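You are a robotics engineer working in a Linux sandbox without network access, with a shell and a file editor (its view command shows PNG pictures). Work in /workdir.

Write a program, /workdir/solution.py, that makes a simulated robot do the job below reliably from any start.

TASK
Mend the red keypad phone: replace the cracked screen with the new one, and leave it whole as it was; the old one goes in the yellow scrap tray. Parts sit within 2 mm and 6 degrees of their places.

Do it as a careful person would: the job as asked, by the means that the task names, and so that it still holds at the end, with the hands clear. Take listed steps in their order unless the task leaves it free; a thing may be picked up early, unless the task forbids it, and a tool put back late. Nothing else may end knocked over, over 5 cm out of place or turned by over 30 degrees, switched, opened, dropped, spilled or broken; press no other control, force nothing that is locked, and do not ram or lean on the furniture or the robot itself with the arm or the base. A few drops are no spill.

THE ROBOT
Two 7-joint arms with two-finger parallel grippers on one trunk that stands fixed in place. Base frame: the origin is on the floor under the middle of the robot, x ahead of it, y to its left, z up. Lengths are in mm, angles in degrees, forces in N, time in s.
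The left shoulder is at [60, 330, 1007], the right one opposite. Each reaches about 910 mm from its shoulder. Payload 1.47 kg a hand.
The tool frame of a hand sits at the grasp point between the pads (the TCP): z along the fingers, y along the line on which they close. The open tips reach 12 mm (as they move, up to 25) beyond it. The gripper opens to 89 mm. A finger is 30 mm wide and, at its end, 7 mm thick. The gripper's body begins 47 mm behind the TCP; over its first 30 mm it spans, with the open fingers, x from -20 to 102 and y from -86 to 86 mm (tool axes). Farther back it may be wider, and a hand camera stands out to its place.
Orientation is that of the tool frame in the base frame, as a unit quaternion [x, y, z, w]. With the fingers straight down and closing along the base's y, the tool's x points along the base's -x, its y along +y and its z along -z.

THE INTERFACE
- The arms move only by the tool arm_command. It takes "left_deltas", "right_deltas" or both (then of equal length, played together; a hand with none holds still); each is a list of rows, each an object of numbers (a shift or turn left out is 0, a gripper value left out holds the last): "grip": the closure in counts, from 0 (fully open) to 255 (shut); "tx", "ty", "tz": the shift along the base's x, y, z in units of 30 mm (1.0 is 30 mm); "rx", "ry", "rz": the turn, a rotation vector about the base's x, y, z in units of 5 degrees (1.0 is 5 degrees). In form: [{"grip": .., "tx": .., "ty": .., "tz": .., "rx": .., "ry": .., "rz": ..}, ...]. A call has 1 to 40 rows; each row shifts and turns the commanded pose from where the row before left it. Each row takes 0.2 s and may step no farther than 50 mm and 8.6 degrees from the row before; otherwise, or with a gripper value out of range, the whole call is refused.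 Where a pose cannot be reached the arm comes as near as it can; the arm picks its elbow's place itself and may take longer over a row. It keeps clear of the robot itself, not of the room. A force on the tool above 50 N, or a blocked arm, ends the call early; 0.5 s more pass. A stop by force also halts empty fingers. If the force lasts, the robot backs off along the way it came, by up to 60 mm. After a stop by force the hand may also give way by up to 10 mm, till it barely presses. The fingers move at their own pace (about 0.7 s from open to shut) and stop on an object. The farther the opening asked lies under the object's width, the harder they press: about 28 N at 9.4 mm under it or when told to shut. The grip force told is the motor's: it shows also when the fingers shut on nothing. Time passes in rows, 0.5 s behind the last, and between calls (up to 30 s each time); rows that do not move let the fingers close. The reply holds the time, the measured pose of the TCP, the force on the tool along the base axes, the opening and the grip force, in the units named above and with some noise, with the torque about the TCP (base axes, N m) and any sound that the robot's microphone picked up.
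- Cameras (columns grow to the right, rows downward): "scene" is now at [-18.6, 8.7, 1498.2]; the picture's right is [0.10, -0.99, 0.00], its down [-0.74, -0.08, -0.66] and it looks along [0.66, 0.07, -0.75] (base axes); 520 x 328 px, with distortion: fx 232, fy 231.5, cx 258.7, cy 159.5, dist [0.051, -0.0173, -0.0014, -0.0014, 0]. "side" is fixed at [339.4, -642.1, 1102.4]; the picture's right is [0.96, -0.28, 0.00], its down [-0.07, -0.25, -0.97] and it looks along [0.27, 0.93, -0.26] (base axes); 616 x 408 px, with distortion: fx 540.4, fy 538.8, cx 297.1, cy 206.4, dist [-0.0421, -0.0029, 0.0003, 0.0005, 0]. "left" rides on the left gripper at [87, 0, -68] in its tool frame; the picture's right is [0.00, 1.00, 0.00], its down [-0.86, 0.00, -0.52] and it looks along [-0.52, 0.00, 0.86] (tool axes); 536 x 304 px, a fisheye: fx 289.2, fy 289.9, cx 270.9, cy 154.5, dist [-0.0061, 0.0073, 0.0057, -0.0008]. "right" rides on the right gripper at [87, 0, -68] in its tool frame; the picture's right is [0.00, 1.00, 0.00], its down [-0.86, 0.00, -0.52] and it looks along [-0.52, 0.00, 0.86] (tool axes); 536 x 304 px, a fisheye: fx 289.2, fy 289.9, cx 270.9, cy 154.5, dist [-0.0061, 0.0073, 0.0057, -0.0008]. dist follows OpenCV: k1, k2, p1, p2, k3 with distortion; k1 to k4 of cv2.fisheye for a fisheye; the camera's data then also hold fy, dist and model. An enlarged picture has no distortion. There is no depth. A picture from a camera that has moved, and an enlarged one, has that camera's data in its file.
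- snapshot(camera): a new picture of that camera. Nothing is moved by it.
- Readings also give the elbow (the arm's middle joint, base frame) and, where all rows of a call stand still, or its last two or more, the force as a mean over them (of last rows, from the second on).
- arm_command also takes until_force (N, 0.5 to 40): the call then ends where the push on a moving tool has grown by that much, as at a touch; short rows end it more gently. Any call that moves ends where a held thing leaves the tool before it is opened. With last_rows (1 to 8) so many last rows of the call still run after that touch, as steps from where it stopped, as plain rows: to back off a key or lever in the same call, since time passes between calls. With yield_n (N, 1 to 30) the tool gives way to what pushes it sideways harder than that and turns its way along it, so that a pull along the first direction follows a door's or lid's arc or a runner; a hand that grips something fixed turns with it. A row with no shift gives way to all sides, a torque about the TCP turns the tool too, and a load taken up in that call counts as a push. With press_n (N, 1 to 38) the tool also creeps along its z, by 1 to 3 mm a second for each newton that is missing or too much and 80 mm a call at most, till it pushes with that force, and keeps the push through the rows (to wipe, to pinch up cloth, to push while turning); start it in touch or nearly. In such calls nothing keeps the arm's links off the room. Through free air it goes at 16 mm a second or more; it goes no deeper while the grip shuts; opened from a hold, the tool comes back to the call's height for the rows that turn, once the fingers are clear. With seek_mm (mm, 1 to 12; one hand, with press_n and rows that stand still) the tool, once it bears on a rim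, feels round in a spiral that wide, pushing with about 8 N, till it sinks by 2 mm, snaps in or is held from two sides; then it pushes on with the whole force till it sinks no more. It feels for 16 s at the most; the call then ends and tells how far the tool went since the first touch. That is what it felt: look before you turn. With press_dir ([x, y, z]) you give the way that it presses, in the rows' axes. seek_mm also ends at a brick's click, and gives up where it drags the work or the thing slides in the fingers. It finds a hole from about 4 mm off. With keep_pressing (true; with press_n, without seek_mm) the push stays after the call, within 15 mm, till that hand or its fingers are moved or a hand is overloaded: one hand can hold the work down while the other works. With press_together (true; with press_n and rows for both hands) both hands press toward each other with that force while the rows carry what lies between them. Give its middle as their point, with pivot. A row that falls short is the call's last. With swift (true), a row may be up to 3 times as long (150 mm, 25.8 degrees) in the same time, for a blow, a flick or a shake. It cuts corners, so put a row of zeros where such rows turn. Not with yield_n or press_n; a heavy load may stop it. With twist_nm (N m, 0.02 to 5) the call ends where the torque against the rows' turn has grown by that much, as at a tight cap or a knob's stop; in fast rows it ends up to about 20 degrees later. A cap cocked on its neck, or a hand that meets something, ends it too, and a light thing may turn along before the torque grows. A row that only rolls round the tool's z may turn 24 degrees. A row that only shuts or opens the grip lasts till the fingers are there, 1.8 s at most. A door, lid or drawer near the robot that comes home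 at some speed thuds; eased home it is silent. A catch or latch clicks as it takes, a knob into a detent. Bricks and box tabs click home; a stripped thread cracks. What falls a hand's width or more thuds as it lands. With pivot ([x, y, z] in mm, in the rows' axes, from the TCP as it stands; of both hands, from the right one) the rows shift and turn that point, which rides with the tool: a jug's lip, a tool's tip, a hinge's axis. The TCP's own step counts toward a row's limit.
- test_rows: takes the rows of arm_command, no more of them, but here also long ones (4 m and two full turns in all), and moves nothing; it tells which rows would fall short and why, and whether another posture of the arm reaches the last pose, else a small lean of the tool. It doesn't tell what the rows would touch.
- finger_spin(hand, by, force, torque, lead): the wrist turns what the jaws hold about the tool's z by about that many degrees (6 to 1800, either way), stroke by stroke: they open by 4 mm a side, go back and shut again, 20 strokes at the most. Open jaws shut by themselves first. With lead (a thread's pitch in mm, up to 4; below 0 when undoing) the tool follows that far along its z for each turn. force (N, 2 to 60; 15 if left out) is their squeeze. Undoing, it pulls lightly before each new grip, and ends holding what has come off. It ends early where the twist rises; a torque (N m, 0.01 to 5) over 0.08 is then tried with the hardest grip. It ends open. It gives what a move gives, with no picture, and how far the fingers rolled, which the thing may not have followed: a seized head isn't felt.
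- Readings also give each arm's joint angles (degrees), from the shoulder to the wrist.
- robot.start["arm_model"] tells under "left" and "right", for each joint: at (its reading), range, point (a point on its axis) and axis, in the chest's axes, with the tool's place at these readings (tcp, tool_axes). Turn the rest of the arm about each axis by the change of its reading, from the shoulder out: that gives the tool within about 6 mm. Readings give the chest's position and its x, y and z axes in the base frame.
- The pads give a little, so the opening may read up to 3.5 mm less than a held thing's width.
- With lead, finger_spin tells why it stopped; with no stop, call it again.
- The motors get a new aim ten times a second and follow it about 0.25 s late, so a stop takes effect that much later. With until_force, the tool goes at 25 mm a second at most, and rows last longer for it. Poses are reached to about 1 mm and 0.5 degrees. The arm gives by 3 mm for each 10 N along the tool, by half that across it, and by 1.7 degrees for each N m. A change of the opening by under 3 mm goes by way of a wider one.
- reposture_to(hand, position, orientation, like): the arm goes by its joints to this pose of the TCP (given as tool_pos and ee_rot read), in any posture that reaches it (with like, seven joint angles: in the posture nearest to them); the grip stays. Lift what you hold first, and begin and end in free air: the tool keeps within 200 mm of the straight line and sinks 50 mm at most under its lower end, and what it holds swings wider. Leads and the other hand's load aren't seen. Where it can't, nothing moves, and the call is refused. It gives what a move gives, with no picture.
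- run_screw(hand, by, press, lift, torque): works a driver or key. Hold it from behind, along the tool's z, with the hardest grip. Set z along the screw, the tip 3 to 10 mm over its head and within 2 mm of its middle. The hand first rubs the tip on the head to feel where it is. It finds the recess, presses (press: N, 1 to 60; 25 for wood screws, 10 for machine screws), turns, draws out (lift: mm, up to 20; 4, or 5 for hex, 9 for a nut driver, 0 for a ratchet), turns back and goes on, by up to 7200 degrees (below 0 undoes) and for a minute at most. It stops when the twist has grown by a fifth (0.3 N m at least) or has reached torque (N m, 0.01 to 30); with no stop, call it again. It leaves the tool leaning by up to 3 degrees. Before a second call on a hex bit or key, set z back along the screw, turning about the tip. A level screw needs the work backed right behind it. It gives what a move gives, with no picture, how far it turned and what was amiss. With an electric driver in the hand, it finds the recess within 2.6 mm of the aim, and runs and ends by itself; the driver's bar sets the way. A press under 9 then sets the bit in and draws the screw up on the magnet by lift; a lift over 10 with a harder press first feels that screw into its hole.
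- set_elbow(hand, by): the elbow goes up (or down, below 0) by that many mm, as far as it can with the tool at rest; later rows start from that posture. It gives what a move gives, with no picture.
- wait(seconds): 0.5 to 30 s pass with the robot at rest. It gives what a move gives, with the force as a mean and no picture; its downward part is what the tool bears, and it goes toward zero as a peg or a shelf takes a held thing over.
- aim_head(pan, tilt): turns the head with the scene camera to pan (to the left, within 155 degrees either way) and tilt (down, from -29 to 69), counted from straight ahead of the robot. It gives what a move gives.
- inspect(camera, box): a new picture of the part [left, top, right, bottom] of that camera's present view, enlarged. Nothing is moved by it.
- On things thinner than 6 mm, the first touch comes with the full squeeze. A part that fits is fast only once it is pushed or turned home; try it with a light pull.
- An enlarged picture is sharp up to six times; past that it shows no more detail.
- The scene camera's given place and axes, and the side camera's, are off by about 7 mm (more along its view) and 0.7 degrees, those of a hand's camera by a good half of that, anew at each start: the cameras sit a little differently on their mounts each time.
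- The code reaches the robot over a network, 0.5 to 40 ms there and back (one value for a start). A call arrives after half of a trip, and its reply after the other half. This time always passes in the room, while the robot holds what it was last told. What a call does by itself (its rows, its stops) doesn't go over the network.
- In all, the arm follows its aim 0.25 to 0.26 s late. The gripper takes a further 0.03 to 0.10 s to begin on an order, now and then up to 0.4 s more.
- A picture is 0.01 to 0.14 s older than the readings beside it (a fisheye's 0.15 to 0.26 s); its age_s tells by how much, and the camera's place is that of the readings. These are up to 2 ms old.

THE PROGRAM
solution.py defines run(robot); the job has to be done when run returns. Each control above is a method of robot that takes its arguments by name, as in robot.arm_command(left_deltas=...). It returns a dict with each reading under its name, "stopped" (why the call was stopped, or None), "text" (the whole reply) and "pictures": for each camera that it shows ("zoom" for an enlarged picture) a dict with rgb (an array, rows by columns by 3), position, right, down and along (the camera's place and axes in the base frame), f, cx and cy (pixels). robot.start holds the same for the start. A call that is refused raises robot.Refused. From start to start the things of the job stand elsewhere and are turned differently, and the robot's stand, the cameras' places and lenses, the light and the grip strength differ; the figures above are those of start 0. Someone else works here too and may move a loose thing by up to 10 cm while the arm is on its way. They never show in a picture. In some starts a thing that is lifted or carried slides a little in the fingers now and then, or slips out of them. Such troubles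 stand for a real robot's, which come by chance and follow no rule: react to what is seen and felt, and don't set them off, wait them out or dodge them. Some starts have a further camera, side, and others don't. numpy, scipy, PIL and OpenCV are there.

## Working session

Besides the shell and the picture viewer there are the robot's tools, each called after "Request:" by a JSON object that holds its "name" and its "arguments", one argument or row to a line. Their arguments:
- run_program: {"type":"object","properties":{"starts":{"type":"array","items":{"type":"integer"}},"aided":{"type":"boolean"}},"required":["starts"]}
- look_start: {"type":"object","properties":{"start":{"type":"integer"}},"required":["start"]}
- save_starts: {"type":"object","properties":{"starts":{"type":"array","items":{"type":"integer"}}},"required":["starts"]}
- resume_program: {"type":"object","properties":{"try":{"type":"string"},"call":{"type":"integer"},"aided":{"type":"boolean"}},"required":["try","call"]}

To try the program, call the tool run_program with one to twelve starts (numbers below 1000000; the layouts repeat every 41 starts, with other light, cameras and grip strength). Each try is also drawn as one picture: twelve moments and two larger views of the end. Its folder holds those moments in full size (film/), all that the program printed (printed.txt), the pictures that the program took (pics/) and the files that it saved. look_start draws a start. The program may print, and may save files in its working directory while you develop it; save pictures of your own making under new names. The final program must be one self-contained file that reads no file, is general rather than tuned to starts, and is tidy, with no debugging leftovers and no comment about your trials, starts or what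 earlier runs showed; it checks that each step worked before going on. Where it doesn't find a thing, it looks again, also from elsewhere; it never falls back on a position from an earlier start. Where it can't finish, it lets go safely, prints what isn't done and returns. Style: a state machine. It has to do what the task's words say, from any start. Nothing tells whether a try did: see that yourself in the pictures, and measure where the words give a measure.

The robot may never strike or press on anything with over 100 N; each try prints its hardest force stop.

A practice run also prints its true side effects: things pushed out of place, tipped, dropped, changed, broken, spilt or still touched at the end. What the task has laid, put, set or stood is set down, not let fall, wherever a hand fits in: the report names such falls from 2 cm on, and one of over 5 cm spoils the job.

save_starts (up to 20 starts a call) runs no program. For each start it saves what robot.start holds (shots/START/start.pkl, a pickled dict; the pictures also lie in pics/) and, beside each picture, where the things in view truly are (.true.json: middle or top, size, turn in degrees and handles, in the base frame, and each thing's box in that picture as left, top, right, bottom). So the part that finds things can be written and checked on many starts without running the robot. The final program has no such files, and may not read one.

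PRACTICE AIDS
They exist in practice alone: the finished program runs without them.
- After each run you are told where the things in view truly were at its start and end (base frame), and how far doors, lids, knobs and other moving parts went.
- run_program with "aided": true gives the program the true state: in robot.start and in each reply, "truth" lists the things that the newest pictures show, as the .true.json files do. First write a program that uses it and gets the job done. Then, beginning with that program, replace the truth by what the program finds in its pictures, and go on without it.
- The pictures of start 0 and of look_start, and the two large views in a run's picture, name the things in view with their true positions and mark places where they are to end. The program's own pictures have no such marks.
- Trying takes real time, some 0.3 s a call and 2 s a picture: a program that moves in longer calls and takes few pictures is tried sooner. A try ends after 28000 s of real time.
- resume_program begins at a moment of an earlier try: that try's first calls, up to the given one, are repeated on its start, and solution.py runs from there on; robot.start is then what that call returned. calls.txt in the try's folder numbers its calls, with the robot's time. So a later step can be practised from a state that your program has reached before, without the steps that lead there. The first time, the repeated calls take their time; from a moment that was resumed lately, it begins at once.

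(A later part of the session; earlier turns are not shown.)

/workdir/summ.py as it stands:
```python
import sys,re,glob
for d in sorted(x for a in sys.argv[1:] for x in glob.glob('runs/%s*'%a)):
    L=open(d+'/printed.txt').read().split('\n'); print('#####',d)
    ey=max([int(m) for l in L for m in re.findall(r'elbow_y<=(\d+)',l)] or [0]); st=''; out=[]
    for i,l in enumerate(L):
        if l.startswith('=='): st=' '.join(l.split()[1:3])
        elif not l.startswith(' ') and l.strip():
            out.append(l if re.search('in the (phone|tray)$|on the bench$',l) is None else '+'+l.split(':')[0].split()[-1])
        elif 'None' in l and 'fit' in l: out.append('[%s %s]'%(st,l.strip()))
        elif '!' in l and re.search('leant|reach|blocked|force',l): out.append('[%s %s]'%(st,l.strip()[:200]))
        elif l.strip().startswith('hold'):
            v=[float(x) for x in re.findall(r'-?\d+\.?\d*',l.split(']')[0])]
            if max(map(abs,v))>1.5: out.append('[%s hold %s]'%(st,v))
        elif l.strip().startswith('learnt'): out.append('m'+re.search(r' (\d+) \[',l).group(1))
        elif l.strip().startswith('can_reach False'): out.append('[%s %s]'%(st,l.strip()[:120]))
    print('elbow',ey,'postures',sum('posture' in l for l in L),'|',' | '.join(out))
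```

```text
truly, at the start (base frame, mm): new screen middle [415.0, 112.0, 742.0], turned -93.0 degrees; red front shell middle [550.0, 160.0, 760.0], turned -90.0 degrees; red battery cover middle [550.0, 160.0, 768.0], turned -90.0 degrees; yellow scrap tray top [543.0, 33.0, 744.0], turned -158.0 degrees; kitchen scale middle [450.0, -250.0, 787.0], turned -90.0 degrees; kitchen scale tare button middle [364.0, -305.0, 797.0], slid to -0.0 (shut 0.0, open 2.0); third left small parts cabinet drawer middle [655.0, -230.0, 880.0], slid to 0.0 (shut 0.0, open 125.0); yellow scrap tray middle [543.0, 33.0, 752.0], turned -158.0 degrees; bottom left small parts cabinet drawer middle [655.0, -230.0, 807.0], slid to 0.0 (shut 0.0, open 125.0)
truly, at the end (base frame, mm): new screen middle [572.0, 159.0, 759.0], turned -90.0 degrees; red front shell middle [550.0, 160.0, 760.0], turned -90.0 degrees; red battery cover middle [550.0, 160.0, 768.0], turned -90.0 degrees; cracked screen middle [543.0, 30.0, 746.0], turned -90.0 degrees; yellow scrap tray top [544.0, 33.0, 744.0], turned -158.0 degrees; top left small parts cabinet drawer middle [655.0, -230.0, 1026.0], slid to 0.0 (shut 0.0, open 125.0); kitchen scale tare button middle [364.0, -305.0, 797.0], slid to -0.0 (shut 0.0, open 2.0); yellow scrap tray middle [544.0, 33.0, 752.0], turned -158.0 degrees; kitchen scale middle [450.0, -250.0, 787.0], turned -90.0 degrees; second left small parts cabinet drawer middle [655.0, -230.0, 953.0], slid to 0.0 (shut 0.0, open 125.0); phone leaflet middle [847.0, 143.0, 873.0], turned -98.0 degrees; third left small parts cabinet drawer middle [655.0, -230.0, 880.0], slid to 0.0 (shut 0.0, open 125.0); second second small parts cabinet drawer middle [752.0, -230.0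, 953.0], slid to 0.0 (shut 0.0, open 125.0); bottom left small parts cabinet drawer middle [655.0, -230.0, 807.0], slid to 0.0 (shut 0.0, open 125.0); third second small parts cabinet drawer middle [752.0, -230.0, 880.0], slid to 0.0 (shut 0.0, open 125.0)
truly, parts that move: kitchen scale tare button slides from 0 (shut) to 2 (open) mm: -0 at the start, -0 to -0 on the way, -0 at the end; third left small parts cabinet drawer slides from 0 (shut) to 125 (open) mm: 0 at the start, 0 to 0 on the way, 0 at the end; bottom left small parts cabinet drawer slides from 0 (shut) to 125 (open) mm: 0 at the start, 0 to 0 on the way, 0 at the end; top left drawer slides from 0 (shut) to 280 (open) mm: 0 at the start, 0 to 0 on the way, 0 at the end; top left small parts cabinet drawer slides from 0 (shut) to 125 (open) mm: 0 at the start, 0 to 0 on the way, 0 at the end; second left small parts cabinet drawer slides from 0 (shut) to 125 (open) mm: 0 at the start, 0 to 0 on the way, 0 at the end; second second small parts cabinet drawer slides from 0 (shut) to 125 (open) mm: 0 at the start, 0 to 0 on the way, 0 at the end; third second small parts cabinet drawer slides from 0 (shut) to 125 (open) mm: 0 at the start, 0 to 0 on the way, 0 at the end
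.06  0.14 -0.02]
    opening 49 -> w 58.7 gf 25.1 [535.4 266.7 766.1]
== lift t=552 elbow_y<=291 [30.8, 23.0, -22.9, 126.3, 16.5, 33.1, -4.3]
    fit check_hold 1 [106] [536.09 266.85 782.23] r[-0.21 -0.05 -0.09] d [ 0.2  -0.03  0.13  0.06  0.15 -0.05]
    hold [-0.27 -0.06  0.13 -0.06  0.15 -0.05] w 58.7 gf 25.4 seat [-14.1  106.9   23.22  -0.21  -0.05  -0.02]
== insert t=557 elbow_y<=275 [32.4, 17.2, -25.2, 125.8, 11.9, 38.9, -1.2]
    fit check_hold 1 [107] [550.35 159.75 780.35] r[-0.16  0.01 -0.1 ] d [-0.05 -0.    0.02  0.04  0.07 -0.01]
    hold [-0.25 -0.08  0.15 -0.1   0.22 -0.06] w 58.7 gf 25.0 seat [ 0.3  -0.18 21.34 -0.16  0.01 -0.03]
    aligned [-0.6  -0.8   0.35 -0.13  0.13  0.1 ]
      ! t=567.2 [549.2 160.7 793.7] F [0.5, -1.3, 0.9] w 58.7 ['touch']
      ! t=570.1 [549.6 159.8 784.9] F [1.8, -0.3, -2.5] w 58.7 ['heard: snap', 'touch']
      ! t=571.5 [549.6 159.8 784.9] F [-1.4, 0.4, -0.7] w 58.7 ['touch']
    feel 18.6 F2.5 went 14.9 True
    fit check_hold 1 [108] [549.78 159.77 758.68] r[ 0.12  0.1  -0.11] d [-0.03  0.01 -0.07  0.03  0.02  0.  ]
    hold [-0.23 -0.09  0.08 -0.13  0.23 -0.05] w 58.7 gf 25.5 seat [-0.27 -0.16 -0.32  0.12  0.1  -0.04]
      ! t=574.9 [549.6 159.8 784.9] F [-0.1, 0.0, -0.1] w 58.7 ['touch']
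      ! t=577.0 [549.6 159.8 784.9] F [-0.7, 0.2, 0.8] w 58.7 ['touch']
    feel 12.0 F14.0 went 0.0 True
      ! t=578.2 [549.6 159.8 784.9] F [0.0, 0.9, -0.3] w 58.7 ['touch']
      ! t=580.0 [549.6 159.9 784.9] F [-0.5, -0.8, -0.2] w 58.7 ['touch']
      ! t=582.0 [549.6 159.8 784.9] F [0.0, -0.6, 0.5] w 58.7 ['touch']
    feel 6.0 F7.0 went 0.0 True
== release t=582 elbow_y<=244 [37.6, 25.7, -19.1, 117.1, 13.0, 38.9, 10.1]
== look t=584 elbow_y<=243 [37.9, 24.1, -19.5, 117.1, 12.1, 40.5, 10.7]
    scan locate cover 1.00 [550.   160.01 758.68] r[ 0.    0.   -0.05]
    scan locate cover 1.00 [550.07 160.04 758.68] r[ 0.    0.   -0.05]
    fit locate 1 [109] [550.38 159.43 759.43] r[-1.09 -0.14 -0.12] d [ 0.31 -0.61  0.75 -1.09 -0.14 -0.06]
    fit locate 2 [109, 110] [550.34 159.69 759.4 ] r[-0.23 -0.36 -0.08] d [-0.04  0.26 -0.03  0.86 -0.23  0.04]
== judge t=591 elbow_y<=296 [41.5, 5.8, -24.9, 129.1, 0.8, 39.8, 16.5]
    pose [550.34 159.69 759.4 ] r[-0.23 -0.36 -0.08] seat [ 0.29 -0.24  0.39 -0.23 -0.36 -0.  ]
    truth red battery cover [550.0, 160.0, 768.0] -90.0 0
cover: in the phone
== finish t=591 elbow_y<=-1000000000 [41.5, 5.8, -24.9, 129.1, 0.8, 39.8, 16.5]
the phone is mended
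END 594.2 111 real 1054 cpu 61

start 15: the program ran to its end; ended at 563 s after 526 calls; force stops 0; side effects: none; picture: runs/024_start15/film.png
truly, at the start (base frame, mm): new screen middle [438.0, 223.0, 742.0], turned -85.0 degrees; red front shell middle [600.0, 260.0, 760.0], turned -90.0 degrees; red battery cover middle [600.0, 260.0, 768.0], turned -90.0 degrees; yellow scrap tray top [571.0, 123.0, 744.0], turned 93.0 degrees; third left small parts cabinet drawer middle [705.0, -130.0, 880.0], slid to 0.0 (shut 0.0, open 125.0); kitchen scale middle [500.0, -150.0, 787.0], turned -90.0 degrees; yellow scrap tray middle [571.0, 123.0, 752.0], turned 93.0 degrees; bottom left small parts cabinet drawer middle [705.0, -130.0, 807.0], slid to 0.0 (shut 0.0, open 125.0); kitchen scale tare button middle [414.0, -205.0, 797.0], slid to -0.0 (shut 0.0, open 2.0); top left drawer middle [475.0, -216.0, 649.0], slid to 0.0 (shut 0.0, open 280.0)
truly, at the end (base frame, mm): new screen middle [623.0, 259.0, 759.0], turned -90.0 degrees; red front shell middle [600.0, 260.0, 760.0], turned -90.0 degrees; red battery cover middle [600.0, 260.0, 768.0], turned -90.0 degrees; cracked screen middle [570.0, 121.0, 746.0], turned -90.0 degrees; yellow scrap tray top [571.0, 123.0, 744.0], turned 92.0 degrees; phone leaflet middle [830.0, 305.0, 873.0], turned -84.0 degrees; kitchen scale tare button middle [414.0, -205.0, 797.0], slid to -0.0 (shut 0.0, open 2.0); yellow scrap tray middle [571.0, 123.0, 752.0], turned 92.0 degrees; kitchen scale middle [500.0, -150.0, 787.0], turned -90.0 degrees; second left small parts cabinet drawer middle [705.0, -130.0, 953.0], slid to 0.0 (shut 0.0, open 125.0); black pen middle [477.0, -588.0,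 784.0], turned -17.0 degrees; rose gold phone middle [416.0, -614.0, 783.0], turned -17.0 degrees; third left small parts cabinet drawer middle [705.0, -130.0, 880.0], slid to 0.0 (shut 0.0, open 125.0); dark green phone middle [420.0, -633.0, 790.0], turned -25.0 degrees; second second small parts cabinet drawer middle [802.0, -130.0, 953.0], slid to 0.0 (shut 0.0, open 125.0)
truly, parts that move: third left small parts cabinet drawer slides from 0 (shut) to 125 (open) mm: 0 at the start, 0 to 0 on the way, 0 at the end; bottom left small parts cabinet drawer slides from 0 (shut) to 125 (open) mm: 0 at the start, 0 to 0 on the way, 0 at the end; kitchen scale tare button slides from 0 (shut) to 2 (open) mm: -0 at the start, -0 to -0 on the way, -0 at the end; top left drawer slides from 0 (shut) to 280 (open) mm: 0 at the start, 0 to 0 on the way, 0 at the end; lower left drawer slides from 0 (shut) to 280 (open) mm: 0 at the start, 0 to 0 on the way, 0 at the end; second left small parts cabinet drawer slides from 0 (shut) to 125 (open) mm: 0 at the start, 0 to 0 on the way, 0 at the end; second second small parts cabinet drawer slides from 0 (shut) to 125 (open) mm: 0 at the start, 0 to 0 on the way, 0 at the end
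]
== lift t=519 elbow_y<=309 [14.4, 29.3, -18.8, 115.0, 14.8, 38.1, -13.7]
    fit check_hold 1 [97] [584.64 364.09 782.36] r[-0.12 -0.25  0.36] d [ 0.4   0.22 -0.84 -0.05 -0.38  0.1 ]
    hold [-0.22  0.25 -0.84  0.05 -0.38  0.1 ] w 58.7 gf 24.2 seat [-15.36 104.23  23.34  -0.12  -0.25   0.35]
== insert t=524 elbow_y<=302 [15.5, 24.2, -20.4, 114.6, 12.0, 43.4, -11.7]
    fit check_hold 1 [98] [600.23 260.41 784.47] r[-0.13 -0.23  0.35] d [-0.01  0.02  0.01 -0.    0.04 -0.01]
    hold [-0.22  0.27 -0.83  0.05 -0.35  0.09] w 58.7 gf 25.1 seat [ 0.21  0.54 25.45 -0.13 -0.23  0.34]
    aligned [ 0.3  -0.01 -0.35 -0.05  0.12  0.27]
      ! t=533.8 [600.  259.5 794.5] F [-0.6, 0.3, 0.5] w 58.7 ['touch']
      ! t=535.0 [599.4 259.5 793.7] F [0.3, 0.4, -0.1] w 58.7 ['touch']
      ! t=537.5 [599.6 260.1 785.4] F [-1.3, 0.9, -0.8] w 58.7 ['heard: snap', 'touch']
      ! t=538.6 [599.6 260.  785.4] F [-0.6, 1.2, 0.4] w 58.7 ['touch']
    feel 19.3 F2.5 went 16.1 True
    fit check_hold 1 [99] [599.79 260.36 758.22] r[-0.   -0.16 -0.09] d [-0.09 -0.   -0.05  0.01 -0.05  0.  ]
    hold [-0.11  0.26 -0.88  0.04 -0.4   0.09] w 58.7 gf 24.7 seat [-0.23  0.49 -0.8  -0.   -0.16 -0.1 ]
      ! t=542.0 [599.6 260.1 785.4] F [0.0, 0.0, -0.4] w 58.7 ['touch']
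      ! t=544.4 [599.6 260.1 785.4] F [0.1, 0.3, 1.3] w 58.7 ['touch']
    feel 12.0 F14.0 went 0.0 True
      ! t=546.2 [599.6 260.  785.4] F [-1.0, 0.7, -0.6] w 58.7 ['touch']
      ! t=548.2 [599.6 260.1 785.4] F [-0.6, 1.1, 0.5] w 58.7 ['touch']
      ! t=550.3 [599.6 260.1 785.4] F [-0.3, 0.4, 0.4] w 58.7 ['touch']
    feel 6.0 F7.0 went 0.0 True
== release t=550 elbow_y<=274 [22.2, 29.5, -15.9, 110.2, 11.5, 42.1, -0.5]
== look t=553 elbow_y<=274 [22.5, 28.2, -16.2, 109.9, 10.9, 43.7, -0.1]
    scan locate cover 0.96 [599.93 259.35 754.02] r[ 0.    0.   -0.14]
    scan locate cover 0.96 [599.91 259.29 754.02] r[ 0.    0.   -0.14]
    fit locate 1 [100] [600.24 260.07 758.7 ] r[-0.54 -0.48 -0.06] d [ 0.33  0.77  4.68 -0.54 -0.48  0.08]
    fit locate 2 [100, 101] [599.94 259.9  757.84] r[-0.34 -0.06 -0.13] d [-0.31 -0.16 -0.87  0.2   0.42 -0.07]
== judge t=559 elbow_y<=308 [29.5, 10.5, -17.1, 124.4, 1.1, 35.9, 12.3]
    pose [599.94 259.9  757.84] r[-0.34 -0.06 -0.13] seat [-0.08  0.03 -1.19 -0.34 -0.06 -0.14]
    truth red battery cover [600.0, 260.0, 768.0] -90.0 0
cover: in the phone
== finish t=559 elbow_y<=-1000000000 [29.5, 10.5, -17.1, 124.4, 1.1, 35.9, 12.3]
the phone is mended
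END 563.0 102 real 926 cpu 52

start 16: the program ran to its end; ended at 688 s after 637 calls; force stops 0; side effects: none; picture: runs/024_start16/film.png
truly, at the start (base frame, mm): new screen middle [503.0, 33.0, 751.0], turned -122.0 degrees; red front shell middle [650.0, 160.0, 760.0], turned -90.0 degrees; red battery cover middle [650.0, 160.0, 768.0], turned -90.0 degrees; yellow scrap tray top [656.0, 42.0, 744.0], turned 83.0 degrees; kitchen scale middle [550.0, -250.0, 787.0], turned -90.0 degrees; kitchen scale tare button middle [464.0, -305.0, 797.0], slid to -0.0 (shut 0.0, open 2.0); yellow scrap tray middle [656.0, 42.0, 752.0], turned 83.0 degrees; phone leaflet middle [867.0, 216.0, 873.0], turned -87.0 degrees
truly, at the end (base frame, mm): new screen middle [674.0, 160.0, 759.0], turned -90.0 degrees; red front shell middle [650.0, 160.0, 760.0], turned -90.0 degrees; red battery cover middle [650.0, 160.0, 768.0], turned -90.0 degrees; cracked screen middle [657.0, 40.0, 746.0], turned -90.0 degrees; yellow scrap tray top [656.0, 42.0, 744.0], turned 83.0 degrees; phone leaflet middle [867.0, 216.0, 873.0], turned -87.0 degrees; kitchen scale tare button middle [464.0, -305.0, 797.0], slid to -0.0 (shut 0.0, open 2.0); yellow scrap tray middle [656.0, 42.0, 752.0], turned 83.0 degrees; kitchen scale middle [550.0, -250.0, 787.0], turned -90.0 degrees; second left small parts cabinet drawer middle [754.0, -230.0, 953.0], slid to 0.0 (shut 0.0, open 125.0); third left small parts cabinet drawer middle [754.0, -230.0, 880.0], slid to 0.0 (shut 0.0, open 125.0)
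truly, parts that move: kitchen scale tare button slides from 0 (shut) to 2 (open) mm: -0 at the start, -0 to -0 on the way, -0 at the end; top left drawer slides from 0 (shut) to 280 (open) mm: 0 at the start, 0 to 0 on the way, 0 at the end; lower left drawer slides from 0 (shut) to 280 (open) mm: 0 at the start, 0 to 0 on the way, 0 at the end; second left small parts cabinet drawer slides from 0 (shut) to 125 (open) mm: 0 at the start, 0 to 0 on the way, 0 at the end; third left small parts cabinet drawer slides from 0 (shut) to 125 (open) mm: 0 at the start, 0 to 0 on the way, 0 at the end
[120] [636.31 267.29 740.57] r[-0.05 -0.64 -0.02] d [-0.1  -0.   -0.21  0.13  0.17 -0.04]
    opening 49 -> w 58.6 gf 25.1 [635.7 266.6 766.5]
== lift t=650 elbow_y<=246 [31.5, 40.0, -29.0, 101.0, 26.3, 45.3, -10.4]
    fit check_hold 1 [121] [636.09 266.57 785.36] r[-0.16 -0.47  0.1 ] d [-0.08  0.06  0.36  0.03  0.13  0.01]
    hold [ 0.02  0.04  0.36 -0.03  0.13  0.01] w 58.6 gf 24.8 seat [-14.1  106.61  26.06  -0.16  -0.47   0.07]
== insert t=655 elbow_y<=240 [32.7, 35.4, -31.0, 100.4, 23.0, 50.2, -8.4]
    fit check_hold 1 [122] [648.84 158.93 784.05] r[-0.05 -0.22 -0.4 ] d [-0.06  0.03 -0.01  0.05  0.05 -0.01]
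    hold [ 0.06  0.05  0.35 -0.08  0.18  0.  ] w 58.6 gf 25.4 seat [-1.41 -1.03 24.75 -0.05 -0.22 -0.44]
    aligned [-0.31  0.01  0.15 -0.03  0.05 -0.08]
      ! t=665.4 [650.  160.  785.1] F [-0.9, 1.0, -0.8] w 58.6 ['heard: snap', 'touch']
      ! t=666.6 [650.  160.  785.1] F [0.0, 2.0, -0.5] w 58.6 ['touch']
    feel 18.8 F2.5 went 15.0 True
    fit check_hold 1 [123] [650.05 160.   759.1 ] r[-0.16 -0.34  0.06] d [ 0.03  0.03 -0.04  0.03 -0.17 -0.02]
    hold [ 0.1   0.07  0.3  -0.12  0.02 -0.02] w 58.6 gf 24.9 seat [-0.2   0.04 -0.2  -0.16 -0.34  0.02]
      ! t=669.8 [650.  160.  785.1] F [-0.4, 0.0, 0.2] w 58.6 ['touch']
      ! t=672.0 [650.  160.  785.1] F [-1.4, 1.3, -1.0] w 58.6 ['touch']
    feel 12.0 F14.0 went 0.0 True
      ! t=673.1 [650.  160.  785.1] F [-0.5, 0.7, 0.5] w 58.6 ['touch']
      ! t=674.2 [650.  160.  785.1] F [-0.2, 1.1, -0.7] w 58.6 ['touch']
      ! t=675.7 [650.  160.  785.1] F [-3.0, 0.5, 1.5] w 58.6 ['touch']
    feel 6.0 F7.0 went 0.0 True
== release t=676 elbow_y<=206 [37.6, 43.7, -27.4, 90.2, 24.0, 51.9, 1.8]
== look t=678 elbow_y<=209 [37.8, 42.6, -27.7, 89.7, 23.4, 53.3, 2.3]
    scan locate cover 0.96 [650.14 159.22 754.3 ] r[ 0.    0.   -0.02]
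    scan locate cover 0.96 [650.2  159.15 754.3 ] r[ 0.    0.   -0.02]
    fit locate 1 [124] [650.37 160.   759.18] r[-0.23  0.02  0.03] d [ 0.17  0.86  4.88 -0.23  0.02  0.05]
    fit locate 2 [124, 125] [650.32 160.11 759.5 ] r[-0.07 -0.13  0.07] d [-0.06  0.1   0.32  0.17 -0.15  0.04]
== judge t=685 elbow_y<=242 [50.8, 26.4, -32.1, 106.6, 14.5, 42.2, 12.6]
    pose [650.32 160.11 759.5 ] r[-0.07 -0.13  0.07] seat [ 0.06  0.15  0.2  -0.07 -0.13  0.03]
    truth red battery cover [650.0, 160.0, 768.0] -90.0 0
cover: in the phone
== finish t=685 elbow_y<=-1000000000 [50.8, 26.4, -32.1, 106.6, 14.5, 42.2, 12.6]
the phone is mended
END 687.8 126 real 1161 cpu 61
```

```bash
cd /workdir && ls && wc -l dev/main.py && cat mk.sh && python3 summ.py 024 | head -150
```

```text
dev
e0.npy
e0b.npy
m.png
mk.sh
mont.py
ov.py
pics
runs
shots
solution.py
start0
summ.py
t.py
1052 dev/main.py
#!/bin/bash
cd /workdir; cat dev/main.py "$@" > solution.py; python3 -c "import ast;ast.parse(open('solution.py').read())"
##### runs/024_start1
elbow 317 postures 3 | phone found at [700.3 159.9 740. ] | m5 | +cover | m14 | +battery | m13 | +frame | m13 | +board | m8 | +screen | +screen | +board | +frame | +battery | +cover | the phone is mended | END 563.2 102 real 911 cpu 51
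##### runs/024_start10
elbow 330 postures 4 | phone found at [650.2 209.9 740.4] | m5 | [set_down t=68 hold [-0.31, -0.04, 1.58, -0.03, 0.33, 0.12]] | +cover | m14 | +battery | m14 | +frame | m12 | +board | m8 | +screen | [lift t=374 hold [0.38, 0.37, -1.67, 0.04, 0.94, 0.07]] | [insert t=376 hold [0.39, 0.38, -1.62, 0.06, 0.84, 0.1]] | [insert t=376 hold [0.32, 0.41, -1.74, 0.07, 1.12, 0.12]] | +screen | board: the fingers did not take hold | +board | +frame | +battery | +cover | the phone is mended | END 637.5 120 real 1112 cpu 58
##### runs/024_start13
elbow 373 postures 2 | phone found at [550.1 159.9 740. ] | m5 | +cover | m14 | +battery | m14 | +frame | m13 | +board | m8 | +screen | +screen | [grasp t=323 fit grasp 3 [66, 67, 68] None] | board: no longer where it was | [look t=328 fit locate 1 [69] None] | [search t=331 ! t=342.3 [445.1 286.3 946.8] F [-0.1, 0.1, -0.3] w 34.9 ['the left forearm leant on something, up to 13 N', 'stopped in row 8 (left hand): the arm was blocked (forearm on something outside); the comm] | [search t=331 ! t=343.6 [445.2 286.8 987. ] F [-0.3, 0.1, 0.1] w 34.9 ['the left forearm leant on something, up to 4 N']] | +board | +frame | battery: did not go home | battery: did not go home | +battery | +cover | the phone is mended | END 594.2 111 real 1054 cpu 61
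##### runs/024_start15
elbow 360 postures 4 | phone found at [600.  259.9 740. ] | m5 | +cover | m14 | +battery | m13 | +frame | m13 | +board | m8 | +screen | +screen | +board | +frame | +battery | +cover | the phone is mended | END 563.0 102 real 926 cpu 52
##### runs/024_start16
elbow 318 postures 3 | phone found at [650.3 160.  740.3] | m5 | +cover | m13 | +battery | m13 | +frame | m13 | +board | m8 | +screen | [lift t=305 hold [0.28, -0.04, -2.6, -0.21, 1.29, -0.09]] | [insert t=308 hold [0.4, -0.14, -2.84, -0.42, 1.47, -0.19]] | [insert t=308 hold [0.38, -0.23, -2.79, -0.58, 1.45, -0.28]] | [lift t=388 hold [1.96, 0.3, -1.33, 0.19, 0.84, -0.18]] | [insert t=391 hold [1.92, 0.33, -1.33, 0.28, 0.91, -0.23]] | [insert t=391 hold [1.92, 0.35, -1.36, 0.34, 0.94, -0.22]] | +screen | board: the fingers did not take hold | +board | +frame | +battery | +cover | the phone is mended | END 687.8 126 real 1161 cpu 61
##### runs/024_start2
elbow 359 postures 4 | phone found at [600.  259.9 739.9] | m4 | [grasp t=42 fit grasp 4 [10, 9, 8, 11] None] | cover: no longer where it was | +cover | m14 | +battery | m13 | [lift t=163 hold [1.72, -0.05, 1.97, 0.08, 0.01, -0.08]] | [set_down t=166 hold [1.73, -0.02, 1.96, 0.17, 0.05, -0.09]] | +frame | m12 | +board | m8 | +screen | +screen | +board | +frame | +battery | [lift t=573 fit check_hold 1 [106] None] | +cover | the phone is mended | END 614.1 111 real 1045 cpu 55
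##### runs/024_start3
elbow 351 postures 1 | phone found at [700.1 260.  739.8] | m5 | +cover | m15 | +battery | m14 | +frame | m13 | board: the fingers did not take hold | +board | m8 | +screen | +screen | board: the fingers did not take hold | +board | [grasp t=478 fit grasp 3 [89, 90, 91] None] | inner frame: no longer where it was | [look t=485 fit locate 1 [92] None] | +frame | battery: slipped out of the fingers | [lift t=611 hold [0.66, 0.01, -1.68, 0.04, -0.04, -0.07]] | [insert t=616 hold [0.7, 0.0, -1.63, 0.09, -0.12, -0.09]] | [insert t=616 hold [0.68, 0.02, -1.65, 0.1, -0.1, -0.08]] | +battery | cover: did not go home | cover: did not go home | cover: did not go home | cover: did not go home | +battery | cover: did not go home | cover: did not go home | +cover | the phone is mended | END 833.6 146 real 1312 cpu 78
##### runs/024_start4
elbow 311 postures 1 | phone found at [700.1 159.9 739.8] | m5 | +cover | m14 | +battery | m13 | +frame | m13 | +board | m8 | +screen | [lift t=301 hold [0.7, 0.3, -2.43, -0.08, -2.34, 0.12]] | [insert t=305 hold [-0.26, 0.26, -2.79, 0.01, -0.54, -0.04]] | [insert t=305 hold [-0.22, 0.3, -2.83, 0.05, -0.57, -0.09]] | +screen | board: did not go home | +board | [lift t=417 hold [-0.19, -0.09, -1.37, -0.04, 1.55, -0.06]] | [insert t=422 hold [-0.18, -0.1, -1.37, -0.05, 1.53, -0.06]] | [insert t=422 hold [-0.18, -0.09, -1.39, -0.06, 1.56, -0.06]] | +frame | +battery | cover: did not go home | cover: did not go home | cover: did not go home | +cover | the phone is mended | END 603.2 110 real 976 cpu 52
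##### runs/024_start6
elbow 330 postures 1 | phone found at [700.2 209.8 739.3] | m5 | +cover | m14 | +battery | m13 | +frame | m12 | +board | m8 | +screen | +screen | +board | +frame | +battery | +cover | the phone is mended | END 589.3 109 real 958 cpu 53
##### runs/024_start7
elbow 338 postures 2 | phone found at [700.2 160.  740. ] | m5 | +cover | m14 | +battery | m15 | +frame | m13 | +board | m8 | +screen | +screen | board: slipped out of the fingers | board: the fingers found no room | board: no longer where it was | board: no longer where it was | [look t=453 fit locate 1 [89] None] | [search t=456 fit locate 1 [91] None] | [search t=456 fit locate 1 [92] None] | [search t=456 fit locate 1 [93] None] | [search t=456 fit locate 1 [95] None] | [search t=456 fit locate 1 [96] None] | [search t=456 fit locate 1 [97] None] | [search t=456 fit locate 1 [99] None] | [search t=456 fit locate 1 [100] None] | [search t=456 fit locate 1 [101] None] | [search t=456 fit locate 1 [103] None] | [search t=456 fit locate 1 [104] None] | [search t=456 fit locate 1 [105] None] | giving up: the board is not to be seen | not done: board to the phone | not done: inner frame to the phone | not done: battery to the phone | not done: cover to the phone | END 543.1 106 real 883 cpu 77
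##### runs/024_start8
elbow 333 postures 4 | phone found at [700.1 209.8 739.8] | m5 | +cover | m14 | +battery | m14 | +frame | m13 | +board | m8 | +screen | +screen | +board | +frame | battery: did not go home | battery: did not go home | battery: did not go home | battery: did not go home | +frame | +battery | +cover | the phone is mended | END 655.1 119 real 1081 cpu 60
##### runs/024_start9
elbow 332 postures 4 | phone found at [600.  159.6 740.4] | m6 | +cover | m14 | +battery | m13 | +frame | m12 | board: the fingers did not take hold | +board | m8 | +screen | +screen | +board | +frame | +battery | +cover | the phone is mended | END 578.2 106 real 918 cpu 53
```

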